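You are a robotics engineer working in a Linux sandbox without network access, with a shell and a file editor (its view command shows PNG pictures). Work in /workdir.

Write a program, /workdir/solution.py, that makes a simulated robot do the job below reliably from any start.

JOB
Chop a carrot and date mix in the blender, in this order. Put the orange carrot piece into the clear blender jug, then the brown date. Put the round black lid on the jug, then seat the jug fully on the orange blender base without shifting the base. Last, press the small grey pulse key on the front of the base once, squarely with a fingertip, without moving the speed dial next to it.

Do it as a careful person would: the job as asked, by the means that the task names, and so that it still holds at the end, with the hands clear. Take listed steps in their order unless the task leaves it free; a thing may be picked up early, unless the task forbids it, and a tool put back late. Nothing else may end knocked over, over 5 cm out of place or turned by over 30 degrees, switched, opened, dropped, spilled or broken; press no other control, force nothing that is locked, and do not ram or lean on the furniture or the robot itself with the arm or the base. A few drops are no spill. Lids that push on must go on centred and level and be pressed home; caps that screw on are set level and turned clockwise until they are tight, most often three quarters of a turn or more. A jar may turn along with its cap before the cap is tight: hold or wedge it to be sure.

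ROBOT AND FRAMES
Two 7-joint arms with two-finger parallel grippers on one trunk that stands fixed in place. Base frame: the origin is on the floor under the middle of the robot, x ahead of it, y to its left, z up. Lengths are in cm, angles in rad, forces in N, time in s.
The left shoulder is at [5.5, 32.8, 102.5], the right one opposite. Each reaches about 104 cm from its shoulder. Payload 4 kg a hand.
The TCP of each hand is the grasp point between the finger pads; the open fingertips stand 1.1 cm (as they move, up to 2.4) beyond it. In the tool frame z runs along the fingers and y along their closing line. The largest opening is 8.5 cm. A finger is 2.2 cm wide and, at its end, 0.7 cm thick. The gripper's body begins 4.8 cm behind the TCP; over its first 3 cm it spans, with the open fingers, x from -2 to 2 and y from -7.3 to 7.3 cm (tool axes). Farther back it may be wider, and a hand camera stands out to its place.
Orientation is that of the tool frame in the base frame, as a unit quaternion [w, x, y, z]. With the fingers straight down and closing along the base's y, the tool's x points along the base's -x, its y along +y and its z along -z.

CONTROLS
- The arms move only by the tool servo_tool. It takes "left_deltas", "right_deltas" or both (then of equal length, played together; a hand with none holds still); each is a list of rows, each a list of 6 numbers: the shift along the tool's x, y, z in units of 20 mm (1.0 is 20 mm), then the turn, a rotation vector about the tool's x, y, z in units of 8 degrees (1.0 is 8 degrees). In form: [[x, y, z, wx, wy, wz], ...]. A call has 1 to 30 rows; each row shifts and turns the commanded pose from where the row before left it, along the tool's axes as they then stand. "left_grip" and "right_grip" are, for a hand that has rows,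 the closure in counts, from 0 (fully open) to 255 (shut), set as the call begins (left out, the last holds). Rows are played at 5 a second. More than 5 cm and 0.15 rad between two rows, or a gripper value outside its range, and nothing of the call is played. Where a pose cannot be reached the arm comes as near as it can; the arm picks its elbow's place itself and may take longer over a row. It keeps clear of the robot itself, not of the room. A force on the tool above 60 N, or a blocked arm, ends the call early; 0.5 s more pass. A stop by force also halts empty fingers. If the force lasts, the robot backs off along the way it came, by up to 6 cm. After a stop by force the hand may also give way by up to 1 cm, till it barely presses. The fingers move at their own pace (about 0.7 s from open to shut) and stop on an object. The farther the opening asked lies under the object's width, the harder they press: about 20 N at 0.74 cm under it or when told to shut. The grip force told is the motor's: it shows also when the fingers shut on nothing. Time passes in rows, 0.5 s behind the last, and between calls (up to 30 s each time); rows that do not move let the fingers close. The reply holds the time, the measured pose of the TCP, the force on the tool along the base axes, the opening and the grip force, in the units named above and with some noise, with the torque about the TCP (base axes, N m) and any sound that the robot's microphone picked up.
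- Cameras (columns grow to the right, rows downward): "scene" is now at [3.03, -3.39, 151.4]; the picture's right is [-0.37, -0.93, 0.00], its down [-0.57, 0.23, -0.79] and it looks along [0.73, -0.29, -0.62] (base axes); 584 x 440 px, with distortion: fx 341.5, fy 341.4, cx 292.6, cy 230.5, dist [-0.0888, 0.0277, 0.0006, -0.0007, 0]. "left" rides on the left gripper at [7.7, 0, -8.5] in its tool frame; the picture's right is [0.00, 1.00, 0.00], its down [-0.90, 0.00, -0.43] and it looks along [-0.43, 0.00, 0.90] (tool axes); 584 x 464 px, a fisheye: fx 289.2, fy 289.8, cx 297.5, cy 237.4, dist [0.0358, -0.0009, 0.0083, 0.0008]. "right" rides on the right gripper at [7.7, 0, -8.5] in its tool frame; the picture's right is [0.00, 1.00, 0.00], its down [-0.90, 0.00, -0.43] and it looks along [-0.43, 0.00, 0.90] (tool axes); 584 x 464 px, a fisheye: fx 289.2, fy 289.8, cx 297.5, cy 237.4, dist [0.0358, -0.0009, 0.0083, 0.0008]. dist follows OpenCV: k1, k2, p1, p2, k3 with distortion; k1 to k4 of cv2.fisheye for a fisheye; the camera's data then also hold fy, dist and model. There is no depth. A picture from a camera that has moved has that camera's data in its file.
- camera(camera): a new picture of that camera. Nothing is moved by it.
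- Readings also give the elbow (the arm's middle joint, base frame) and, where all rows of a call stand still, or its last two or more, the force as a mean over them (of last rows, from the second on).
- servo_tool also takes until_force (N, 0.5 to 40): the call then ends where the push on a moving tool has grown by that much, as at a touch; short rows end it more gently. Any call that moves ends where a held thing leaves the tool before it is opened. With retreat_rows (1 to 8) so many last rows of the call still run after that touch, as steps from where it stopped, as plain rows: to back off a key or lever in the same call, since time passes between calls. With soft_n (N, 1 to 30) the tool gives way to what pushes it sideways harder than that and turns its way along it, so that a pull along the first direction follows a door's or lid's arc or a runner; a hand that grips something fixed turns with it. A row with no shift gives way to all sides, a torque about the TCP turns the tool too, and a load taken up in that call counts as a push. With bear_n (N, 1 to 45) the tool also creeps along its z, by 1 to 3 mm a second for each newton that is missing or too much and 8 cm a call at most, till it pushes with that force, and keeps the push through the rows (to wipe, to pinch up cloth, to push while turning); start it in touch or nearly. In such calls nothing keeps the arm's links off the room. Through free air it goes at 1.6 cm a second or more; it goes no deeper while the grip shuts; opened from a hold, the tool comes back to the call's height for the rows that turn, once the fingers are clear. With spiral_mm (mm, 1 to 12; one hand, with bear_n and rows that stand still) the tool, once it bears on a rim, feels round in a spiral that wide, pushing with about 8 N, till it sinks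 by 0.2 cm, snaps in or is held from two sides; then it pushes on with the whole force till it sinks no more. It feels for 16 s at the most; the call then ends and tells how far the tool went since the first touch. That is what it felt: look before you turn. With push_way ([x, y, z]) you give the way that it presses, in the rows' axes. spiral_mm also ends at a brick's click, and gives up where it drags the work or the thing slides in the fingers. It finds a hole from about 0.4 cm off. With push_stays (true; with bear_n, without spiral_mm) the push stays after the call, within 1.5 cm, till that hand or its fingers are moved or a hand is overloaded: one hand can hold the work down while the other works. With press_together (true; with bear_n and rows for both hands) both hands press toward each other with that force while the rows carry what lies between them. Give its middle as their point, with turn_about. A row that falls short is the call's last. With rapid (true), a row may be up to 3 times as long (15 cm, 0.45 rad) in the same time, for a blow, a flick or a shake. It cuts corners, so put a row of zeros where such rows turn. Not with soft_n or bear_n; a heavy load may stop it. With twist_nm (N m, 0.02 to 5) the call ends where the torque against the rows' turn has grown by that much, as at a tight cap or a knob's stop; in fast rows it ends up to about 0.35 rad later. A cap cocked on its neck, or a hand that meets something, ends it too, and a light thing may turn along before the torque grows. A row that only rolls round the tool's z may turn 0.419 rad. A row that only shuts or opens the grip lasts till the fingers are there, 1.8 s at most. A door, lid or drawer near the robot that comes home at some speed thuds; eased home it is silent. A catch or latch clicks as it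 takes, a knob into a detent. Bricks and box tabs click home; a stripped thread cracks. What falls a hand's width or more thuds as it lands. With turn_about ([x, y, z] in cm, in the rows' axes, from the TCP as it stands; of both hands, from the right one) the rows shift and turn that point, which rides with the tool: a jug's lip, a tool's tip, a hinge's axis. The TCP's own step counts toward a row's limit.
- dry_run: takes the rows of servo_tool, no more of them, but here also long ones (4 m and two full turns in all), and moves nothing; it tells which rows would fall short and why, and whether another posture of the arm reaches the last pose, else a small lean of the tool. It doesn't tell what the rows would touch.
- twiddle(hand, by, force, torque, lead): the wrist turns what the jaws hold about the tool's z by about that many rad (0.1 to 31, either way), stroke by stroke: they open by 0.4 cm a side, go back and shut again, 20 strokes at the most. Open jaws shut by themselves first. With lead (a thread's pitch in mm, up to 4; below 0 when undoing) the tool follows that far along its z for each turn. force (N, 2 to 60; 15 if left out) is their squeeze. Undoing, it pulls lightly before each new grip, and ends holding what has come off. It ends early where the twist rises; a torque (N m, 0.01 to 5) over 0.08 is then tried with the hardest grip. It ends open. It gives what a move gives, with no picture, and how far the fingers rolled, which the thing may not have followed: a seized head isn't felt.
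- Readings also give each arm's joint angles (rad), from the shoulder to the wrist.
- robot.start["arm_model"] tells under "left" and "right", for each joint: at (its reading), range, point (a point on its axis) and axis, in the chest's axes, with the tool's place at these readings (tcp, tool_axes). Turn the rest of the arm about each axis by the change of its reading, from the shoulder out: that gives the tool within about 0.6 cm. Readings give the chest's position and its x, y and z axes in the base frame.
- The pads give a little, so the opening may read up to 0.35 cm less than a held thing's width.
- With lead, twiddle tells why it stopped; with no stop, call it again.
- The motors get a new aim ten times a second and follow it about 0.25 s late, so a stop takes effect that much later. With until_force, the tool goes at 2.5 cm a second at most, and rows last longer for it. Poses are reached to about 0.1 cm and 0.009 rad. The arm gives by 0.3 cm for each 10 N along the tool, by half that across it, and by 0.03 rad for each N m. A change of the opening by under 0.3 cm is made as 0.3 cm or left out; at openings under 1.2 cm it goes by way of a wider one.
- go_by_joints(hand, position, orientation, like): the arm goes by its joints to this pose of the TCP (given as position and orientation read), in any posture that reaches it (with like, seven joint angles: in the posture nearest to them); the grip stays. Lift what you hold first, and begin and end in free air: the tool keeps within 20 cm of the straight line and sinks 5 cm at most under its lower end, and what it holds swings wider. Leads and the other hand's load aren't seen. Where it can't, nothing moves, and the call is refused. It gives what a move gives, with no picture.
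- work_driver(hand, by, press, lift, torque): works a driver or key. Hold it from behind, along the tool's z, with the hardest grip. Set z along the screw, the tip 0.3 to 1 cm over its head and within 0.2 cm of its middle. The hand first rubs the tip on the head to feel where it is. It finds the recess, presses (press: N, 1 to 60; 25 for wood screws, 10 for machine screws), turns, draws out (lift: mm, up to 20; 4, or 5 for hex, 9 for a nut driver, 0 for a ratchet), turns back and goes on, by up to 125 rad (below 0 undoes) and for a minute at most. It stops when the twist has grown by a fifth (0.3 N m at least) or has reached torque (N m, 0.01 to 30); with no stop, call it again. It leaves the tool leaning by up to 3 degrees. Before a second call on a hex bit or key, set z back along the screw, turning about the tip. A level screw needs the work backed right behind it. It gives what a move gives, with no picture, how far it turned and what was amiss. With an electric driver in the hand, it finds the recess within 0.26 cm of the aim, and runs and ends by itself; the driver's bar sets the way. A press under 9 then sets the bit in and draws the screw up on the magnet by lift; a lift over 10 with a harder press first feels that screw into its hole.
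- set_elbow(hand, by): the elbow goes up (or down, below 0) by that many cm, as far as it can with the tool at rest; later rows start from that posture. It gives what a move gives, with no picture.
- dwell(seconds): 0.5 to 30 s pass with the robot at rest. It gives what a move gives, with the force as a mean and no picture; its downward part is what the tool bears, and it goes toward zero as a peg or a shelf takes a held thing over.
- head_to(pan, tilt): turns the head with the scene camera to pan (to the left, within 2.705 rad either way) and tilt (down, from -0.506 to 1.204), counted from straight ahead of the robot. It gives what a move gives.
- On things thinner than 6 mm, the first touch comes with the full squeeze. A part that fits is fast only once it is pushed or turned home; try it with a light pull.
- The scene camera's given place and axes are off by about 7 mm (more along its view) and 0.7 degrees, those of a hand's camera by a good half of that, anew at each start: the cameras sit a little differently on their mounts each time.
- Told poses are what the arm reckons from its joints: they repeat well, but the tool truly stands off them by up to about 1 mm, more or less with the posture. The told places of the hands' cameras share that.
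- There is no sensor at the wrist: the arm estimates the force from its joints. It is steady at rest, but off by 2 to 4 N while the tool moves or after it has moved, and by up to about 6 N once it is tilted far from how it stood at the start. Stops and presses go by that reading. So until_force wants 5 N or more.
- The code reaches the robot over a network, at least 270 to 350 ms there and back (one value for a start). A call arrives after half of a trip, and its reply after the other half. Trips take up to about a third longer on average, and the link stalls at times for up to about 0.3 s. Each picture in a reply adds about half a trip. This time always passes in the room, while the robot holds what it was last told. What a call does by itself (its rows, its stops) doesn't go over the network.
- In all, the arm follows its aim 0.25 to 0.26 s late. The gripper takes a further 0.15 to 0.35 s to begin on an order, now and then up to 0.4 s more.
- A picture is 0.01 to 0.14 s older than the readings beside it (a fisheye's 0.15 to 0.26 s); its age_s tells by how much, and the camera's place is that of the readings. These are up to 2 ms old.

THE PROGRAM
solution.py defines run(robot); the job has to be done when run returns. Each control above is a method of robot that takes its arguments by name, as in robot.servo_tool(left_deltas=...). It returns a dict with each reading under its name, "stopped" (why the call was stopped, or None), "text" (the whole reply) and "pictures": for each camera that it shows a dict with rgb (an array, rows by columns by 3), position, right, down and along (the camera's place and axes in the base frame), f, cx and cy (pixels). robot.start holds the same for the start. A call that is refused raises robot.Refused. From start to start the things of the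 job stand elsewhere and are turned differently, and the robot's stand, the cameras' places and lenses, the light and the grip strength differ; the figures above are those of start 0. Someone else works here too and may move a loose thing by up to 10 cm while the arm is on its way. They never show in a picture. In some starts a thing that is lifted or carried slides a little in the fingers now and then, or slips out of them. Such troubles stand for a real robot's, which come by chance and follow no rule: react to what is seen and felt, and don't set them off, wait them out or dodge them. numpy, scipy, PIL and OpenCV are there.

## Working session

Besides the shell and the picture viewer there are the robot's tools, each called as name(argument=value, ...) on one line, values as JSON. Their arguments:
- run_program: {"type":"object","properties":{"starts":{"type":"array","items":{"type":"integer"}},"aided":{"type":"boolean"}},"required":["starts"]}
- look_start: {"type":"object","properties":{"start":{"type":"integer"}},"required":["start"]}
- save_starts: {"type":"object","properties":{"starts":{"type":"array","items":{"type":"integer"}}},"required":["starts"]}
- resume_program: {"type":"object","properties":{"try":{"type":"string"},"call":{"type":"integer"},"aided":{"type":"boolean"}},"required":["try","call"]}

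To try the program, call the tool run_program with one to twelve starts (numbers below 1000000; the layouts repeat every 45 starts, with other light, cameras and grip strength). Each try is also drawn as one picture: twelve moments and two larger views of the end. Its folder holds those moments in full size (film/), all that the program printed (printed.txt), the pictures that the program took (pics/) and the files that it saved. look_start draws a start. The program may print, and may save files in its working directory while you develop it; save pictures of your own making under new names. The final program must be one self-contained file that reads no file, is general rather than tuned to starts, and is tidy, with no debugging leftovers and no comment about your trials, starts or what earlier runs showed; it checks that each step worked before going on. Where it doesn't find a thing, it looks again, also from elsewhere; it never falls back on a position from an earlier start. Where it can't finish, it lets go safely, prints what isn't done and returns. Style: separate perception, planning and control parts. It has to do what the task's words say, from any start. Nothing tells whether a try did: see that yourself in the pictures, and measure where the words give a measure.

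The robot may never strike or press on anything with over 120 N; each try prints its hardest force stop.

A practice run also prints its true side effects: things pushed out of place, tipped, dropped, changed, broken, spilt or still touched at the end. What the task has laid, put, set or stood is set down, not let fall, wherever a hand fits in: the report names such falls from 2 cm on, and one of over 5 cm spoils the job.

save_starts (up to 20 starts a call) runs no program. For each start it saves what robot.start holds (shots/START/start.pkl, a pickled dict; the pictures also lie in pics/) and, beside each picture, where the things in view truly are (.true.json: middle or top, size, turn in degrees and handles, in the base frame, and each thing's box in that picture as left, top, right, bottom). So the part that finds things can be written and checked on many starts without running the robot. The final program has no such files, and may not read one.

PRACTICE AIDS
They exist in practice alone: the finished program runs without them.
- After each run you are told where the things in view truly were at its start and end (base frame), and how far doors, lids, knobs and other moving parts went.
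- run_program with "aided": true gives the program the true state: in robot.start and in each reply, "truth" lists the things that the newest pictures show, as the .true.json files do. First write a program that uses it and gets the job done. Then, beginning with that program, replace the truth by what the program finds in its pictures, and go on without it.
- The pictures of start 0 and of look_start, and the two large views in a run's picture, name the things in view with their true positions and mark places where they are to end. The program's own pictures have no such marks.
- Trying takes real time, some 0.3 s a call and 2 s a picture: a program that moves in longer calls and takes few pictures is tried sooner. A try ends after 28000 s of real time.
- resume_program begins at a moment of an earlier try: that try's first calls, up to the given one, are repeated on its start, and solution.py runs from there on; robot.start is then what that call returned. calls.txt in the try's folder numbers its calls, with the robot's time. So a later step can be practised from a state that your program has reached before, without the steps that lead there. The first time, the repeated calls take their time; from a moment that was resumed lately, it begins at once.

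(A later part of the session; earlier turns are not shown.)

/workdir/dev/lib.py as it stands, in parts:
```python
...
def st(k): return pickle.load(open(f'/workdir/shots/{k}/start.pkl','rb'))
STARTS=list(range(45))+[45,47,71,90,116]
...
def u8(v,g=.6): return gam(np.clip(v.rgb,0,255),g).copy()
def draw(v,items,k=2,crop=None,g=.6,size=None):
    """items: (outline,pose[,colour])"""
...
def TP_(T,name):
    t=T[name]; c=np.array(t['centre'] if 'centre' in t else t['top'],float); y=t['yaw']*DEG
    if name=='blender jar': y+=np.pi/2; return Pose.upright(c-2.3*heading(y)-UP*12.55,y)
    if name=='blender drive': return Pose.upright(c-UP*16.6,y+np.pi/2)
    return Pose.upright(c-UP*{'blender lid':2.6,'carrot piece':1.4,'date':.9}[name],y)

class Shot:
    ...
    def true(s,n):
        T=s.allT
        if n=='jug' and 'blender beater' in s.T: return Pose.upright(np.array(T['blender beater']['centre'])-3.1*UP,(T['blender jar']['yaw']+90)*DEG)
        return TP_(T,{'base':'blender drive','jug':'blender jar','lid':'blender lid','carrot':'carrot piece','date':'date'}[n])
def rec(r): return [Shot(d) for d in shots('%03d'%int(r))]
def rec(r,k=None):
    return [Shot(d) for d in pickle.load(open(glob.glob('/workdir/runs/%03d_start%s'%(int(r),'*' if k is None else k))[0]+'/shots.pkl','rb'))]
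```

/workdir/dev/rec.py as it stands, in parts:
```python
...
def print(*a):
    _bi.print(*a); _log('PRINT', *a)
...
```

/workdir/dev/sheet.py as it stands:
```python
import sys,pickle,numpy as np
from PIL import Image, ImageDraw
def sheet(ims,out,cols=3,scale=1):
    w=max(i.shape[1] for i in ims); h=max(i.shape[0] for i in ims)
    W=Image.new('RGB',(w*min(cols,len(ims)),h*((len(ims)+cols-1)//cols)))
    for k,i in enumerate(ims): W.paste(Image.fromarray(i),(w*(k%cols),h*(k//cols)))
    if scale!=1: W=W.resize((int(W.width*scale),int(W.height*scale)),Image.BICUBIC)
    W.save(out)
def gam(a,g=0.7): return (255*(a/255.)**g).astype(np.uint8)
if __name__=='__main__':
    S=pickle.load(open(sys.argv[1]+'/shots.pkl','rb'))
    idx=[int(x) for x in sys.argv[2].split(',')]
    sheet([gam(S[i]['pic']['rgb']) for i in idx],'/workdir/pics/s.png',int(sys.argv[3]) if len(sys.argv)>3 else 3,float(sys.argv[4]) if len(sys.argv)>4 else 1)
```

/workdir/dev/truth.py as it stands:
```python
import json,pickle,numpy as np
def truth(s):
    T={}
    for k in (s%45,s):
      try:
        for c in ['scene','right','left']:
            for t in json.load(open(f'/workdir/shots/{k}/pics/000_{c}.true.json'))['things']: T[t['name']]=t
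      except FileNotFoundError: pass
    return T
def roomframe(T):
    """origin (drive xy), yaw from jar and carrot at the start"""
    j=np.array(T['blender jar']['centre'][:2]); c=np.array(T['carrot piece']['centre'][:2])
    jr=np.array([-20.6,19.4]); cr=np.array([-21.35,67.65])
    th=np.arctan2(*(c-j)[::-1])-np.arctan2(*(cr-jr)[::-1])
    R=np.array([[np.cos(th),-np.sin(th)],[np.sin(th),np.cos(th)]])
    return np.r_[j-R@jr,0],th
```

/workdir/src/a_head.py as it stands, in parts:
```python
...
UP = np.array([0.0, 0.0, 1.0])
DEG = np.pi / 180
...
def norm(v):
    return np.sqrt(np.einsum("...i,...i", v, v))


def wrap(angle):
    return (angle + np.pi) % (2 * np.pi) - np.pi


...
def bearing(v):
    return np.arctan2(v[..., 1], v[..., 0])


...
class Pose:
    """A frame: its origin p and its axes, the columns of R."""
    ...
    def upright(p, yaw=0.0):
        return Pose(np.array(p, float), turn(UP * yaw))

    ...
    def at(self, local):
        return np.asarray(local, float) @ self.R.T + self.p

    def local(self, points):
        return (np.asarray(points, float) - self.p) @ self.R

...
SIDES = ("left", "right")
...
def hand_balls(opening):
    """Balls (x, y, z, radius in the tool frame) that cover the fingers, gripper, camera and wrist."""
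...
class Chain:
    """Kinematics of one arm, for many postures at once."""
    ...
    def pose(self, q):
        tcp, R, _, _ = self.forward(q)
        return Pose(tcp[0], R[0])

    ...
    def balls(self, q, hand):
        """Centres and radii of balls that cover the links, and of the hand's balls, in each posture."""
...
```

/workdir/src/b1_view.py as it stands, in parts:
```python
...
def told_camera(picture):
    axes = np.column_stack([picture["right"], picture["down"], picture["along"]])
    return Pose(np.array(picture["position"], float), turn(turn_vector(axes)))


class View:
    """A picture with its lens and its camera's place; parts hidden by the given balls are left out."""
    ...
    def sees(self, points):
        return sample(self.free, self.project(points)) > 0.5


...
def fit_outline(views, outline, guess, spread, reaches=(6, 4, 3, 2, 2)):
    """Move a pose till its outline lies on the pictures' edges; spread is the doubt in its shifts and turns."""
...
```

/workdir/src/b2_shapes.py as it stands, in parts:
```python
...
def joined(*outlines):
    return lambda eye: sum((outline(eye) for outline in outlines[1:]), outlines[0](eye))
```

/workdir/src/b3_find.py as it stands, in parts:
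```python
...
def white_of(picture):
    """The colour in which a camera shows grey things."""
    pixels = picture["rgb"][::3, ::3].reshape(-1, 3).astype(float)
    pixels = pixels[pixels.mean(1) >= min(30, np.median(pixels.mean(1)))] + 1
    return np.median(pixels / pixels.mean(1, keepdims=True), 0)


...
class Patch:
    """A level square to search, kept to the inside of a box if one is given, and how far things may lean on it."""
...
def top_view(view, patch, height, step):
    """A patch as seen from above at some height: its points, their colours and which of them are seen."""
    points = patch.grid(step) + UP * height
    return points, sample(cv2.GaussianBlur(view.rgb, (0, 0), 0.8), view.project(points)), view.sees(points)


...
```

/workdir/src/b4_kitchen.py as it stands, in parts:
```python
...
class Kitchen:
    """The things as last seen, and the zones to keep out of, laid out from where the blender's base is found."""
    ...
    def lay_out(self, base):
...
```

```bash
cd /workdir; sed -n '/STEP date/,/STEP seat/p' runs/019_start0/log.txt | grep -v -E "see .* (base|lid s)" | cut -c1-170
```

```text
   60 === STEP date
   60 PIC 9 scene eye [-73.   57.4  66.2]
   60       see 9 s jug s0.73 n102 nohandle err [-0.18 -0.02  0.28] 0deg
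   60       see 9 s date s0.32 n24 err [0.16 0.08 0.  ] -2deg
   60 plan R cost 0.27 (0.23) lead 1 route None yaw -28 pitch 60 [-2.72 -0.01 -2.2   1.11 -0.05  1.51  1.64]
   66    R servo 10  [-33.8   7.   46.8] F [-0.1 -2.1  0.5] w 4.41
   69    L servo 7 _grip=119 [-36.6  91.9  28.1] F [ 0.6 -0.8  0.6] w 4.52
   69 plan L cost 1.29 (0.43) lead None route 2 yaw -94 pitch 78 [ 0.11  1.05 -0.07  0.45 -0.15  1.62 -1.69]
   72    L JOINTS err 0.06 q [-1.02  0.48 -0.73  1.04 -0.22  1.57 -2.15] [-19.1 105.3  34. ] F [-1.8 -1.7  0.8] w 4.52
   76    L JOINTS err 0.00 q [ 0.11  1.05 -0.07  0.45 -0.15  1.62 -1.69] [-1.8 74.6 10.6] F [-0.4  0.  -0.4] w 4.52
   76 plan L cost 0.63 (0.43) lead 1 route None yaw -94 pitch 78 [ 0.11  1.05 -0.07  0.45 -0.15  1.62 -1.69]
   78    L servo 2  [-1.8 74.6 10.5] F [-1.  -1.2  0.2] w 4.52
   78 PIC 10 left eye [-0.6 83.2 17.1]
   78       see 10 l date s0.25 n24 err [-0.28 -0.33  0.  ] 17deg
   78 plan L cost 0.48 (0.18) lead 1 route None yaw -96 pitch 78 [ 0.11  1.04 -0.07  0.47 -0.15  1.61 -1.67]
   80    L servo 2  [-2.2 74.2 10.6] F [ 0.  -0.5  0.7] w 4.52
   80 PIC 11 left eye [-0.9 82.8 17.2]
   80       see 11 l date s0.29 n24 err [-0.4  -0.31  0.  ] 24deg
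   86    L servo 18 force=8.0 [-2.5 72.6  2.7] F [-0.5 -0.6  1.1] w 4.52
   89    L servo 7 _grip=255 [-2.5 72.6  2.7] F [-1.  -0.4  0.8] w 1.44
   91    L servo 6  [-2.6 72.6  8.7] F [-1.   0.  -1.4] w 1.44
   91 NOPLAN 0
   91 plan L cost 3.79 (1.22) lead None route 3 yaw -63 pitch 33 [ 0.9   0.77  0.13  0.76 -0.41  0.67 -2.75]
   94    L JOINTS err 0.02 q [ 0.27  0.69  0.23  0.83  0.18  1.26 -2.14] [ 1.  87.4 24.2] F [-0.2 -0.4  0.1] w 1.41
   97    L JOINTS err 0.01 q [ 0.88  0.54  0.26  0.83 -0.23  0.88 -2.45] [-15.8  36.7  40.9] F [-1.3 -1.9  0.8] w 1.41
  100    L JOINTS err 0.04 q [ 0.9   0.77  0.13  0.76 -0.41  0.67 -2.75] [-19.2  22.1  32.6] F [-0.8 -0.3  0.1] w 1.16
  100 plan L cost 1.22 (1.22) lead 1 route None yaw -63 pitch 33 [ 0.92  0.77  0.17  0.76 -0.46  0.67 -2.73]
  102    L servo 2  [-19.3  21.9  32.5] F [-1.1 -0.4  0.3] w 1.16
  102 PIC 12 left eye [-23.8  31.8  30.9]
  102 PIC 13 scene eye [-73.8  56.6  66.2]
  102       see 13 s jug s0.84 n154 err [-0.13 -0.    0.25] 1deg
  102 NOPLAN 0
  102 plan L cost 1.22 (1.22) lead 1 route None yaw -62 pitch 32 [ 0.92  0.77  0.17  0.76 -0.46  0.67 -2.74]
  107    L servo 2  [-19.6  22.   32.6] F [-0.9 -1.8  0.1] w 1.16
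  107 PIC 14 left eye [-24.2  31.8  31.2]
  107 NOPLAN 0
  107 plan L cost 0.43 (0.35) lead 1 route None yaw -52 pitch 59 [ 0.83  0.01 -0.06  1.56  0.01  1.04 -1.59]
  116    L servo 27  [-40.6  54.9  32.8] F [ 0.3 -0.6 -0.3] w 1.16
  116 plan R cost 0.07 (0.00) lead 1 route None yaw -32 pitch 69 [-2.46 -0.18 -2.43  1.34  0.06  1.37  2.62]
  120    R servo 14  [-26.4  26.   32.8] F [-1.5 -1.1  1.8] w 4.41 !! stopped in row 14 (left hand): the held thing left the tool; the commanded pose is now the measured 
  123    R servo 7 _grip=0 [-26.4  26.   32.8] F [-1.5 -1.1  1.7] w 8.51 !! heard: thud
  123 PIC 15 right eye [-35.3  31.5  38.3]
  123       see 15 r jug s0.77 n158 err [-0.15  0.24  0.06] 0deg
  123 plan R cost 0.24 (0.13) lead 1 route None yaw -27 pitch 59 [-2.41  0.33 -2.37  1.55  0.42  1.33  2.78]
  127    R servo 9  [-39.3   9.7  38.7] F [-0.7 -1.1  0.7] w 8.51
  127 NOPLAN 0
  127 plan L cost 1.30 (1.22) lead 3 route None yaw -62 pitch 32 [ 0.91  0.77  0.15  0.76 -0.43  0.67 -2.75]
  135    L servo 30  [-19.4  22.1  32.6] F [-0.7 -0.6  1.6] w 0.0
  138    L servo 7 _grip=210 [-19.4  22.2  32.6] F [-0.7 -0.6  1.6] w 1.48
  138 PIC 16 left eye [-24.   31.9  31.1]
  138       INJUG 16 date none
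  138 PIC 17 left eye [-24.   31.9  31.1]
  138 PIC 18 scene eye [-73.5  56.9  66.2]
  138 === STEP put_lid_on
  138 plan L cost 0.46 (0.37) lead 1 route None yaw -27 pitch 59 [ 0.57  0.    0.13  1.57  0.    1.04 -1.58]
  145    L servo 18  [-27.5  70.6  32.9] F [-1.  -0.9  1.1] w 1.48
  145 plan R cost 0.44 (0.10) lead 3 route None yaw -22 pitch 69 [-2.32 -0.46 -2.64  1.58  0.02  0.89 -0.75]
  152    R servo 30  [-21.9  44.4  33.1] F [0.4 0.3 0.8] w 8.51
  154    R servo 8  [-21.7  44.4  13.3] F [-0.3  0.1 -0.1] w 8.51
  154 PIC 19 right eye [-17.7  42.8  24.2]
  154       see 19 r jug s0.70 n71 nohandle err [ 0.1  -0.02 -0.02] 0deg
  161    R servo 18 force=8.0 [-19.2  43.1   5.8] F [-0.2 -2.2  1.6] w 8.51
  164    R servo 7 _grip=255 [-19.2  43.1   5.8] F [-0.1 -1.9  1.6] w 5.76
  166    R servo 5  [-19.   43.   10.8] F [-0.9  0.7  0.9] w 5.76
  166 NOPLAN 0
  166 plan R cost 0.64 (0.00) lead 1 route None yaw -18 pitch 69 [-2.31 -0.56 -2.47  0.7  -0.16  1.67 -0.6 ]
  171    R servo 19  [-19.5  50.9  35.5] F [ 1.9 -1.2 -1.4] w 5.76
  171 PIC 20 right eye [-15.3  49.6  46.5]
  171       see 20 r jug s0.81 n122 err [ 0.18 -0.05 -0.02] -0deg
  177    R servo 21  [-19.   21.1  35.6] F [-0.2  0.1 -0.5] w 5.4
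  177 PIC 21 right eye [-14.7  20.   46.6]
  177       HELD 21 find_held_lid none
  177 PRINT Trouble: the lid does not lie right in the hand.
  177 NOPLAN 0
  177 plan R cost 0.26 (0.15) lead 3 route None yaw -23 pitch 69 [-2.23 -0.55 -2.39  1.69 -0.23  0.75 -0.5 ]
  181    R servo 30  [-21.1  38.5  35.8] F [-1.  -1.3  2. ] w 2.53 !! heard: thud stopped in row 14 (right hand): the held thing left the tool; the commanded pose is now 
  186    R servo 21  [-21.4  41.    8.8] F [-0.5 -0.3  2.8] w 0.0
  186 plan R cost 0.16 (0.10) lead 1 route None yaw -22 pitch 69 [-2.1  -0.47 -2.3   1.67 -0.18  0.86 -0.55]
  188    R servo 3  [-24.   42.1  13.3] F [-0.6 -1.4 -0.4] w 0.0
  191    R servo 7 _grip=0 [-24.   42.1  13.3] F [-0.7 -1.6 -0.4] w 8.47
  191 PIC 22 right eye [-19.9  40.6  24.3]
  191       see 22 r jug s0.61 n73 nohandle err [0.06 0.08 0.04] -0deg
  191 plan R cost 0.20 (0.10) lead 1 route None yaw -2 pitch 69 [-2.3  -0.19 -2.37  1.98 -0.15  0.68 -0.  ]
  194    R servo 5  [-29.9  32.9  13.3] F [ 1.9 -0.6  0.3] w 8.47
  194 PIC 23 right eye [-25.5  32.9  24.2]
  194       see 23 r jug s0.46 n69 nohandle err [0.09 0.09 0.07] -0deg
  200    R servo 18 force=8.0 [-27.   32.9   5.8] F [ 1.2 -1.2  0.9] w 8.47
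  203    R servo 7 _grip=255 [-27.   32.9   5.8] F [ 0.8 -1.   2. ] w 5.79
  205    R servo 5  [-27.1  32.9  10.8] F [ 0.7 -0.6 -2.4] w 5.79
  205 NOPLAN 0
  205 plan R cost 0.87 (0.00) lead 1 route None yaw -17 pitch 70 [-2.29 -0.59 -2.36  0.67 -0.25  1.71 -0.55]
  211    R servo 23  [-19.4  51.1  35.5] F [-0.7 -1.5 -0.6] w 5.79
  211 PIC 24 right eye [-15.1  50.   46.5]
  211       see 24 r jug s0.82 n123 err [ 0.18 -0.07 -0.04] -0deg
  217    R servo 22  [-19.   21.   35.4] F [ 1.   0.5 -1.4] w 5.79
  217 PIC 25 right eye [-14.7  19.8  46.3]
  217       HELD 25 find_held_lid s0.78 n39 err [-0.01  0.06 -0.02] tilt 3.3/0
  220    R servo 7  [-18.7  20.9  33.2] F [ 0.7 -0.4  0.6] w 5.79
  220 PIC 26 scene eye [-73.5  56.9  66.2]
  220       see 26 s jug s0.81 n142 err [ 0.04 -0.17 -0.01] 1deg
  220 PIC 27 right eye [-15.5  20.1  44.5]
  220       HELD 27 find_held_lid s0.60 n39 err [0.06 0.02 0.03] tilt 7.1/7
  228    R servo 30 force=8.0 [-19.3  20.9  30.3] F [-1.4  0.  -0.6] w 5.79
  231    R servo 9 force=8.0 [-18.9  20.9  29.8] F [ 0.2 -2.3 -1.7] w 5.79
  234    R servo 20 force=12.0 [-18.9  20.9  29.6] F [-0.2 -1.3 -0.4] w 5.79 !! stopped in row 10 (right hand): the force on the tool changed by as much as was asked; the
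  237    R servo 7 _grip=0 [-18.9  20.9  29.6] F [-0.5 -2.1 -0.8] w 8.51
  239    R servo 7  [-21.5  21.8  37.1] F [-1.1 -0.9  0.9] w 8.51
  239 plan R cost 0.19 (0.05) lead 1 route None yaw -32 pitch 34 [-1.72  0.12 -2.78  2.1   1.04  1.37  1.21]
  245    R servo 26  [-39.2  33.9  29. ] F [ 1.  -2.1  1.2] w 8.51
  245 PIC 28 right eye [-49.2  40.1  27.6]
  245 plan R cost 0.02 (0.00) lead 1 route None yaw -32 pitch 39 [-1.52  0.17 -2.67  1.93  0.94  1.53  1.34]
  248    R servo 3  [-40.9  35.1  32.7] F [ 1.1 -1.1  0. ] w 8.51
  248 PIC 29 right eye [-51.   41.3  32.4]
  248       SITS True [-0.05  0.24  0.2 ] tilt 0.7 [('blender lid', [59.3, -36.5, 111.3], 0), ('blender jar mouth', [59.2, -36.4, 109.9], None), ('blender drive', [79.2, 
  248 === STEP seat_jug
```

```bash
cd /workdir/dev; cat > slide.py <<'E'
from lib import *
N={'jug':'blender jar','lid':'blender lid','carrot':'carrot piece','date':'date'}
for d in sys.argv[1:]:
  r,k=d.split(':')
  for i,s in enumerate(rec(r,k)):
    for h,l in s.loads.items():
        if l and N[l[0]] in s.T:
            t=s.T[N[l[0]]]; g=Pose(*l[1]).at({'lid':2.6*UP,'carrot':1.4*UP,'date':.9*UP,'jug':[2.3,0,12.55]}[l[0]]); P=s.tools[h]
            print(d,i,'t',s.t,l[0],'w',s.w[h],'true in tool',P.local(t['centre']),'believed',g,'world',t['centre']-P.at(g),'tilt',t['tilt'],'yaw-tool',round(wrap(t['yaw']*DEG-bearing(P.R[:,1]))/DEG))
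E
python slide.py 19:0 19:2 19:26 19:1; cat > t8.py <<'E'
from lib import *
S=rec(19,0)
sheet([u8(S[i].view) for i in (11,12,14,20,21,25)],'/tmp/a.png',3,.85)
E
python t8.py
```

```text
19:0 6 t 48.0 carrot w 2.83 true in tool [ 0.1 -0.   1.3] believed [-0.06  0.01  1.3 ] world [-0.07  0.11 -0.08] tilt 124 yaw-tool -107
19:0 7 t 54.2 carrot w 2.83 true in tool [ 0.08 -0.01  1.33] believed [-0.06  0.01  1.3 ] world [-0.06  0.08 -0.09] tilt 124 yaw-tool -107
19:0 12 t 102.0 date w 1.16 true in tool [ 0.3  -0.01  2.23] believed [ 0.16 -0.    1.81] world [ 0.13 -0.25 -0.35] tilt 46 yaw-tool 95
19:0 13 t 102.0 date w 1.16 true in tool [ 0.22 -0.01  2.17] believed [ 0.16 -0.    1.81] world [ 0.13 -0.25 -0.25] tilt 46 yaw-tool 95
19:0 14 t 106.8 date w 1.16 true in tool [0.27 0.04 2.3 ] believed [ 0.16 -0.    1.81] world [ 0.22 -0.29 -0.36] tilt 46 yaw-tool 95
19:0 15 t 122.9 date w 0.0 true in tool [-12.11 -67.16  91.31] believed [ 0.16 -0.    1.81] world [ -18.38    2.32 -111.03] tilt 117 yaw-tool -85
19:0 20 t 171.0 lid w 5.76 true in tool [-1.01  0.1   3.03] believed [-0.85  0.    3.06] world [-0.18 -0.05 -0.02] tilt 0 yaw-tool -67
19:0 21 t 177.0 lid w 5.4 true in tool [-1.09  0.08  3.9 ] believed [-0.85  0.    3.06] world [ 0.04 -0.1  -0.87] tilt 2 yaw-tool -68
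19:0 24 t 210.9 lid w 5.79 true in tool [-1.01 -0.04  2.97] believed [-0.9   0.01  2.95] world [-0.08  0.07 -0.06] tilt 0 yaw-tool -98
19:0 25 t 217.0 lid w 5.79 true in tool [-1.02  0.02  2.94] believed [-0.9   0.01  2.95] world [-0.11  0.01 -0.03] tilt 0 yaw-tool -98
19:0 26 t 219.8 lid w 5.79 true in tool [-0.99  0.    2.94] believed [-1.05 -0.03  2.95] world [ 0.04 -0.04  0.03] tilt 7 yaw-tool -98
19:0 27 t 219.8 lid w 5.79 true in tool [-1.04 -0.    3.03] believed [-1.05 -0.03  2.95] world [ 0.04 -0.04 -0.07] tilt 7 yaw-tool -98
19:2 4 t 37.4 carrot w 2.85 true in tool [ 0.22 -0.08  1.18] believed [ 0.02 -0.    1.18] world [0.2  0.08 0.06] tilt 77 yaw-tool 126
19:2 5 t 43.8 carrot w 2.85 true in tool [ 0.12 -0.07  1.18] believed [ 0.02 -0.    1.18] world [0.1  0.07 0.03] tilt 78 yaw-tool 126
19:2 8 t 91.0 date w 1.44 true in tool [ 0.21 -0.03  1.87] believed [ 0.19 -0.    1.86] world [-0.    0.04 -0.  ] tilt 28 yaw-tool 101
19:2 9 t 97.4 date w 1.41 true in tool [ 0.21 -0.08  1.81] believed [ 0.19 -0.    1.86] world [-0.03  0.07  0.06] tilt 28 yaw-tool 101
19:2 14 t 129.7 lid w 5.81 true in tool [-1.05  0.    2.99] believed [-0.87  0.    2.97] world [-0.15 -0.04 -0.08] tilt 0 yaw-tool -63
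19:2 15 t 136.0 lid w 5.81 true in tool [-1.02 -0.03  3.04] believed [-0.87  0.    2.97] world [-0.12  0.   -0.12] tilt 0 yaw-tool -63
19:2 16 t 139.4 lid w 5.81 true in tool [-1.01 -0.07  3.09] believed [-0.91  0.02  3.01] world [-0.07  0.08 -0.12] tilt 10 yaw-tool -63
19:2 17 t 139.4 lid w 5.81 true in tool [-1.01 -0.07  3.09] believed [-0.91  0.02  3.01] world [-0.07  0.08 -0.12] tilt 10 yaw-tool -63
19:26 4 t 39.5 carrot w 2.75 true in tool [0.55 0.03 1.26] believed [ 0.05 -0.01  1.18] world [-0.21  0.42 -0.21] tilt 79 yaw-tool -49
19:26 5 t 44.8 carrot w 2.75 true in tool [0.51 0.01 1.22] believed [ 0.05 -0.01  1.18] world [-0.21  0.38 -0.16] tilt 79 yaw-tool -49
19:26 6 t 51.2 carrot w 2.75 true in tool [0.54 0.02 1.19] believed [ 0.05 -0.01  1.18] world [-0.22  0.42 -0.14] tilt 79 yaw-tool -51
19:26 11 t 102.8 date w 0.92 true in tool [ 0.13 -0.04  1.79] believed [ 0.2  -0.    1.91] world [-0.1   0.04  0.09] tilt 32 yaw-tool -79
19:26 12 t 109.6 date w 0.92 true in tool [ 0.1  -0.02  1.82] believed [ 0.2  -0.    1.91] world [-0.12  0.02  0.06] tilt 32 yaw-tool -79
19:26 15 t 142.5 lid w 5.75 true in tool [-1.06  0.04  3.03] believed [-0.94  0.    3.04] world [-0.11  0.03 -0.03] tilt 0 yaw-tool -131
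19:26 16 t 149.0 lid w 5.75 true in tool [-1.04 -0.1   3.03] believed [-0.94  0.    3.04] world [-0.03  0.14 -0.03] tilt 0 yaw-tool -132
19:26 17 t 152.5 lid w 5.75 true in tool [-0.98 -0.01  3.01] believed [-0.99 -0.09  3.03] world [-0.05 -0.07  0.03] tilt 10 yaw-tool -132
19:26 18 t 152.5 lid w 5.75 true in tool [-1.03 -0.01  3.09] believed [-0.99 -0.09  3.03] world [-0.05 -0.07 -0.07] tilt 10 yaw-tool -132
19:1 7 t 44.7 carrot w 2.83 true in tool [0.37 0.02 1.14] believed [-0.1 -0.   1.2] world [0.39 0.2  0.19] tilt 77 yaw-tool 123
19:1 8 t 51.4 carrot w 2.83 true in tool [0.39 0.11 1.18] believed [-0.1 -0.   1.2] world [0.46 0.14 0.15] tilt 77 yaw-tool 126
```

View /tmp/a.png

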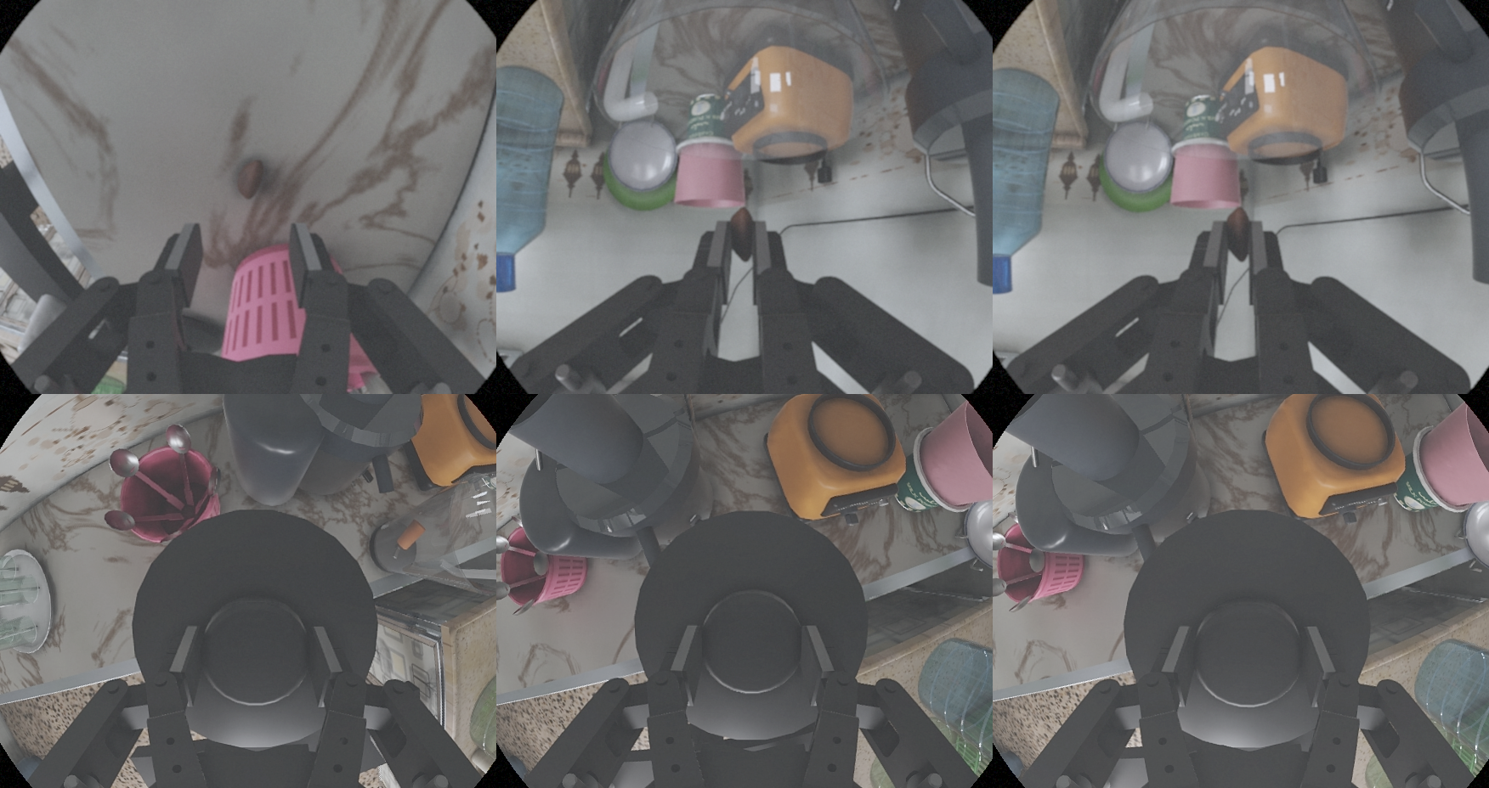

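```bash
cd /workdir; sed -n '/STEP seat/,$p' runs/019_start0/log.txt | grep -v -E "see .* (base|lid s)" | cut -c1-150 | head -24;  sed -n '/STEP seat/,$p' runs/019_start2/log.txt | grep -v -E "see .* (base|lid s)" | cut -c1-150 | head -16; sed -n '/STEP seat/,$p' runs/019_start26/log.txt | grep -v -E "see .* (base|lid s)" | cut -c1-150 | head -12; sed -n '/STEP date/,$p' runs/019_start1/log.txt | grep -v -E "see .* (base|lid s|jug)" | cut -c1-150 | head -22
```

```text
  248 === STEP seat_jug
  253    R servo 7 _grip=201 [-40.9  35.1  32.7] F [ 1.1 -1.   0. ] w 1.88
  253 plan R cost 0.97 (0.28) lead None route 2 yaw -52 pitch -3 [-2.05 -0.85 -2.78  2.31  1.43  1.37  1.54]
  257    R JOINTS err 0.14 q [-2.16 -0.56 -2.9   2.18  1.19  1.49  1.64] [-36.1  24.2  21.3] F [ 1.3 -2.2  3.2] w 1.88
  258    R JOINTS err 0.11 q [-2.05 -0.85 -2.78  2.31  1.43  1.37  1.54] [-32.6  25.7  17. ] F [ 0.5 -3.   1.5] w 1.88
  258 plan R cost 0.79 (0.68) lead 1 route None yaw -60 pitch -3 [-2.02 -0.89 -2.67  2.11  1.27  1.35  1.77]
  260    R servo 3  [-31.   26.7  17. ] F [-2.  -2.9  0. ] w 1.88
  260 PIC 30 right eye [-42.2  30.4  15.8]
  260       see 30 r jug s0.63 n157 err [-0.16 -0.01 -0.11] 1deg
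  260 plan R cost 2.38 (0.16) lead None route 2 yaw -51 pitch -3 [-2.14 -0.95 -2.56  2.34  1.69  1.18  1.38]
  263    R JOINTS err 0.08 q [-2.06 -1.11 -2.66  2.32  1.3   1.26  1.62] [-36.4  19.8  13.1] F [ 1.4 -3.2  1.6] w 1.88
  266    R JOINTS err 0.10 q [-2.14 -0.95 -2.56  2.34  1.69  1.18  1.38] [-28.   20.   15.5] F [ 0.  -2.8  1.8] w 1.88
  266 plan R cost 1.07 (0.16) lead 1 route None yaw -51 pitch -3 [-2.07 -0.99 -2.46  2.33  1.68  1.09  1.37]
  267    R servo 2  [-28.   20.   15.5] F [-0.5 -3.2  2. ] w 1.88
  267 PIC 31 right eye [-39.6  22.   14.3]
  267       see 31 r jug s0.61 n90 nohandle err [-0.09 -0.06 -0.08] 1deg
  267 PIC 32 scene eye [-73.6  57.3  66.2]
  267       see 32 s jug s0.81 n136 err [-0.1  -0.02  0.35] -0deg
  267 plan R cost 0.97 (0.28) lead None route 1 yaw -51 pitch -3 [-2.03 -0.85 -2.74  2.33  1.45  1.35  1.52]
  272    R JOINTS err 0.11 q [-2.03 -0.85 -2.74  2.33  1.45  1.35  1.52] [-32.9  25.7  17.1] F [-0.1 -3.2  0.7] w 1.88
  272 plan R cost 0.85 (0.68) lead 1 route None yaw -59 pitch -3 [-2.   -0.89 -2.64  2.13  1.28  1.32  1.76]
  275    R servo 3  [-31.2  26.8  17. ] F [-1.7 -4.1  1.7] w 1.88
  275 PIC 33 right eye [-42.4  30.3  15.9]
  275       see 33 r jug s0.63 n156 err [-0.14 -0.   -0.09] 1deg
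  164 === STEP seat_jug
  169    L servo 7 _grip=201 [-40.7  28.3  36.8] F [-0.8 -0.5 -0.5] w 1.79
  169 plan L cost 0.32 (0.20) lead 1 route None yaw -38 pitch -4 [ 0.99  0.81 -0.04  2.27  1.96  1.65 -1.42]
  174    L servo 17  [-35.   23.4  17.2] F [-0.6 -1.1  0.9] w 1.79
  174 PIC 20 left eye [-46.9  22.9  16.1]
  174       see 20 l jug s0.51 n157 err [ 0.11 -0.28 -0.1 ] 2deg
  174 plan L cost 1.40 (0.16) lead 1 route None yaw -35 pitch -3 [ 0.86  0.88  0.03  2.12  2.09  1.55 -1.37]
  177    L servo 4  [-29.1  18.6  15.6] F [-0.9 -1.8  0.9] w 1.79
  177 PIC 21 left eye [-41.   17.5  14.4]
  177       see 21 l jug s0.49 n100 nohandle err [ 0.08 -0.32 -0.17] 2deg
  177 PIC 22 scene eye [-73.7  57.1  66.4]
  177 plan L cost 0.44 (0.10) lead 1 route None yaw -17 pitch 50 [ 0.73  0.26 -0.1   1.51  0.74  1.28  1.6 ]
  184    L servo 15  [-34.2  26.2  28.3] F [-1.5 -2.   1.9] w 1.79
  187    L servo 7 _grip=0 [-34.2  26.2  28.3] F [-1.5 -2.1  1.6] w 8.51
  187 PIC 23 left eye [-45.5  29.6  30.2]
  187       see 23 l jug s0.66 n184 err [ 0.07 -0.18  0.15] 0deg
  174 === STEP seat_jug
  180    R servo 7 _grip=135 [-40.8  17.3  31.7] F [0.2 0.2 0.4] w 4.05
  180 plan R cost 0.66 (0.22) lead 1 route None yaw 44 pitch 54 [-1.38  0.49  0.91  1.41 -0.82  1.87  2.34]
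  182    R servo 7  [-29.9  10.1  24.3] F [-0.6  0.9 -0.4] w 4.05
  182 PIC 20 right eye [-28.7  11.   35.6]
  182       see 20 r jug s0.47 n97 nohandle err [0.1  0.07 0.05] 1deg
  182 PIC 21 scene eye [-80.   55.4  66.7]
  182       see 21 s jug s0.71 n54 nohandle err [ 0.87 -1.17  0.4 ] 1deg
  182 plan R cost 0.39 (0.22) lead 1 route None yaw 45 pitch 54 [-1.41  0.48  0.85  1.4  -0.8   1.85  2.31]
  187    R servo 2  [-30.    9.8  24.5] F [-1.2  1.2 -0.3] w 4.05
  187 PIC 22 right eye [-28.9  10.8  35.8]
  187       see 22 r jug s0.46 n97 nohandle err [0.12 0.06 0.02] 1deg
   58 === STEP date
   58 plan R cost 0.99 (0.43) lead 1 route None yaw 10 pitch 78 [ 0.46  1.12 -1.    0.53  1.02  1.55  2.34]
   65    R servo 24  [-17.   77.8  10.5] F [ 0.4 -0.9 -0.8] w 4.35
   65 PIC 10 right eye [-25.8  76.2  16.6]
   65       see 10 r date s0.41 n24 err [ 0.01 -0.39  0.  ] 16deg
   70    R servo 17 force=8.0 [-15.9  78.2   2.7] F [ 0.3 -0.8  0.3] w 4.35
   73    R servo 7 _grip=255 [-15.9  78.2   2.7] F [ 0.4 -0.8  0.3] w 0.84
   76    R servo 7 _grip=125 [-15.9  78.2   2.7] F [ 0.5 -0.8  0.3] w 4.41
   76 PRINT Trouble: the fingers missed the date.
   78    R servo 7  [-17.5  77.6  10.6] F [ 0.  -0.7 -0.7] w 4.41
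   78 plan R cost 0.72 (0.43) lead 3 route None yaw 14 pitch 78 [ 0.43  1.11 -1.03  0.59  1.03  1.53  2.38]
   80    R servo 4  [-17.5  77.7  10.4] F [-0.6 -0.4 -0.1] w 4.41
   80 PIC 11 right eye [-26.1  75.3  16.7]
   80       see 11 r date none
   80 PIC 12 scene eye [-78.6  60.   66.6]
   80       see 12 s date s0.25 n24 err [ 0.06 -0.16  0.  ] 11deg
   80 plan R cost 0.72 (0.43) lead 1 route None yaw 14 pitch 78 [ 0.43  1.11 -1.03  0.59  1.03  1.53  2.38]
   84    R servo 2  [-17.5  77.6  10.6] F [ 0.1 -1.2  0.2] w 4.41
   84 PIC 13 right eye [-26.1  75.2  16.8]
   84       see 13 r date none
   84 plan R cost 0.25 (0.00) lead 1 route None yaw 4 pitch 70 [ 0.47  0.86 -1.01  0.77  1.03  1.6   2.06]
   87    R servo 6  [-24.6  77.4  22.9] F [ 0.  -0.6 -0.1] w 4.41
```

```bash
cd /workdir/dev; cat > t8.py <<'E'
from lib import *
ims=[]
for k,i in ((0,30),(0,31),(2,20),(2,21),(26,20),(0,28)):
    s=rec(19,k)[i]; v=s.view; J=s.true('jug'); ims.append(draw(v,[(handle_outline,J),(joined(wall_outline,foot_outline,top_outline),J,(255,0,0))],k=.9))
    print(k,i,[(o.__name__[:4],'%.2f/%d'%(m.support,m.seen),(m.pose.p-J.p)) for o in (handle_outline,wall_outline,foot_outline,top_outline) for m in [fit_outline([v],o,J,(.3,.3,.2,0,0,.0),(8,5,3,2,2))]])
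sheet(ims,'/tmp/a.png',3)
E
python t8.py
```

```text
0 30 [('hand', '0.75/48', array([ 0.07, -0.25, -0.05])), ('wall', '0.46/17', array([ 0.14, -0.01,  0.03])), ('foot', '0.70/65', array([-0.11, -0.  , -0.14])), ('top_', '0.70/26', array([-0.03, -0.12, -0.02]))]
0 31 [('hand', '0.52/48', array([-0.1 ,  0.02,  0.07])), ('wall', '0.31/12', array([-0.02, -0.07, -0.  ])), ('foot', '0.68/56', array([-0.01, -0.05, -0.13])), ('top_', '0.71/24', array([ 0.01, -0.15, -0.  ]))]
2 20 [('hand', '0.69/48', array([ 0.23, -0.34, -0.06])), ('wall', '0.47/17', array([-0.05,  0.19,  0.02])), ('foot', '0.51/66', array([ 0.14, -0.36, -0.14])), ('top_', '0.62/26', array([ 0.17, -0.13, -0.01]))]
2 21 [('hand', '0.56/48', array([-0.06, -0.37,  0.04])), ('wall', '0.60/12', array([-0.15,  0.17,  0.01])), ('foot', '0.48/62', array([ 0.08, -0.31, -0.14])), ('top_', '0.75/24', array([ 0.13, -0.12,  0.  ]))]
26 20 [('hand', '0.54/24', array([0.  , 0.11, 0.01])), ('wall', '0.48/24', array([0.12, 0.08, 0.01])), ('foot', '0.39/48', array([-0.14, -0.06, -0.02])), ('top_', '0.65/25', array([0.15, 0.07, 0.04]))]
0 28 [('hand', '1.00/48', array([-0.03,  0.05, -0.07])), ('wall', '0.36/24', array([-0.16,  0.16, -0.05])), ('foot', '0.78/66', array([ 0.03,  0.07, -0.26])), ('top_', '0.63/48', array([ 0.08, -0.05, -0.03]))]
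```

View /tmp/a.png

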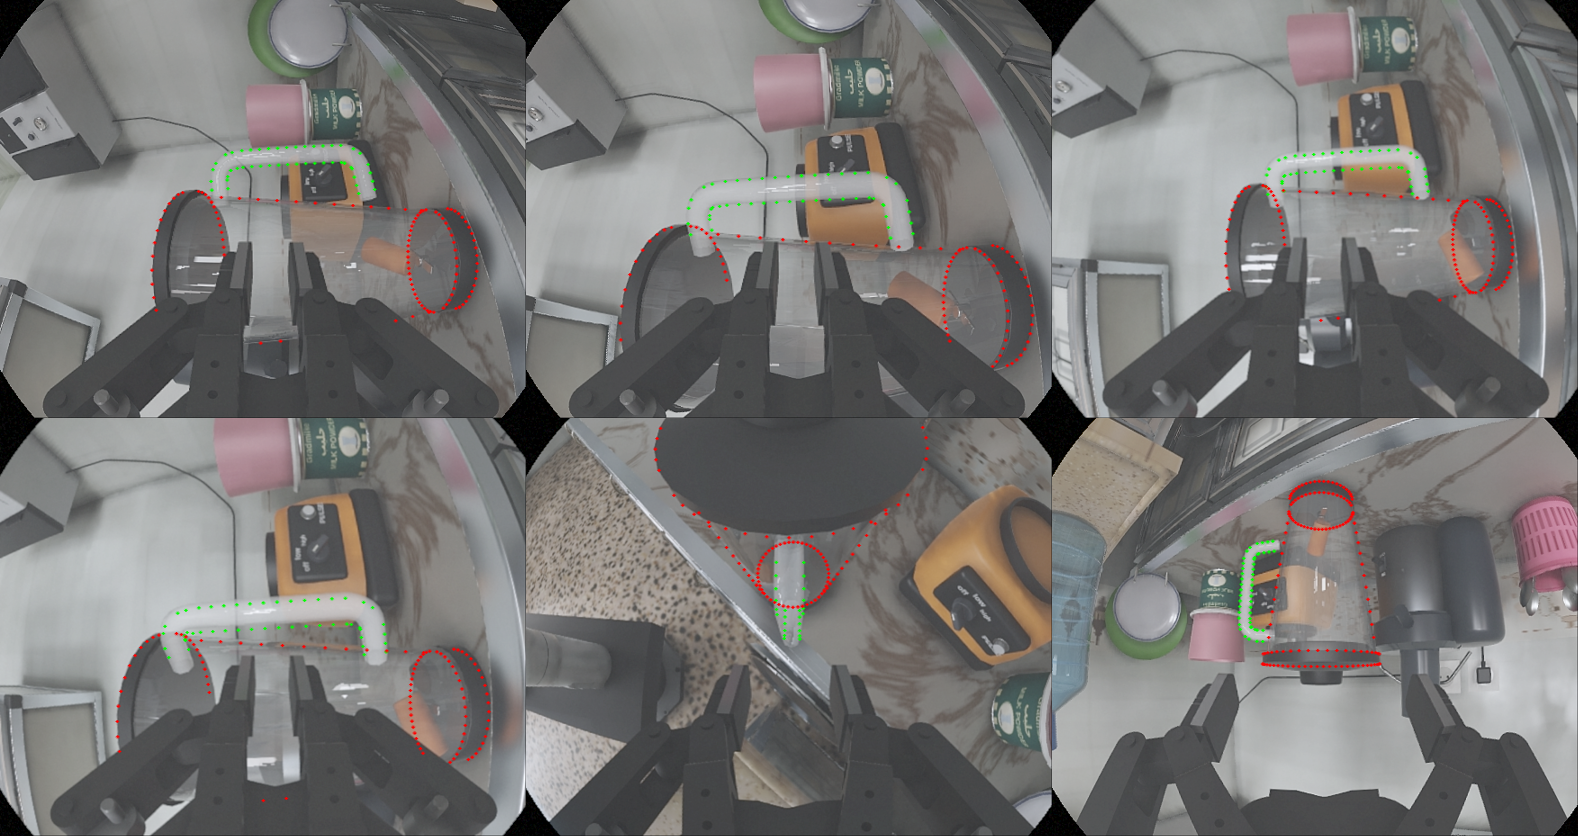

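```bash
cd /workdir/dev; cat > dateset.py <<'E'
from lib import *
def dataset(runs):
    out=[]
    for k in STARTS:
        S=st(k); T=truth(k)
        if 'date' not in T: continue
        o,th=roomframe(T); K=Kitchen(); F=Pose.upright(o+UP*84.9,th); K.lay_out(F); K.things={'base':F,'jug':F@Pose.upright([-19,21,0]),'carrot':F@Pose.upright([-21.3,67.6,0])}
        for c,p in S['pictures'].items():
            ch=[Chain(S,h).balls(np.array(S[h+'_joint angles']),hand_balls(8.5)) for h in SIDES]
            v=View(p,told_camera(p),white_of(p),np.vstack([np.column_stack([a[0],b]) for a,b in ch])); out.append((f's{k}{c[0]}',v,TP_(T,'date'),K))
    for d in runs:
        for f in glob.glob('/workdir/runs/%03d_*'%d):
            k=f.split('start')[1]
            for i,s in enumerate(rec(d,k)):
                if s.frame is None or 'date' not in s.allT: continue
                D=s.true('date'); out.append((f'{d}:{k}:{i}{s.cam[0]}',s.view,D if 'date' in s.loose and abs(D.p[2]-84.9)<1 else None,s.kitchen))
    return out
E
cat > t8.py <<'E'
from dateset import *
X=[x for x in dataset([17,18,19]) if x[2] is not None and x[1].sees(x[2].p+.7*UP)]
print(len(X)); X.sort(key=lambda x:norm(x[1].eye-x[2].p)); ims=[]
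for n,v,D,K in X[:24]+X[24::4][:36]:
    p,c,s=top_view(v,Patch(np.r_[D.p[:2],84.9],5),.8,10/139); im=np.clip(c*2.2,0,255).astype(np.uint8).copy(); e=v.eye-D.p
    cv2.putText(im,'%s %d %.1f'%(n,norm(e),norm(e[:2])/e[2]),(1,10),0,.38,(0,0,0)); ims.append(im)
sheet(ims,'/tmp/a.png',10)
E
python t8.py
```

```text
197
```

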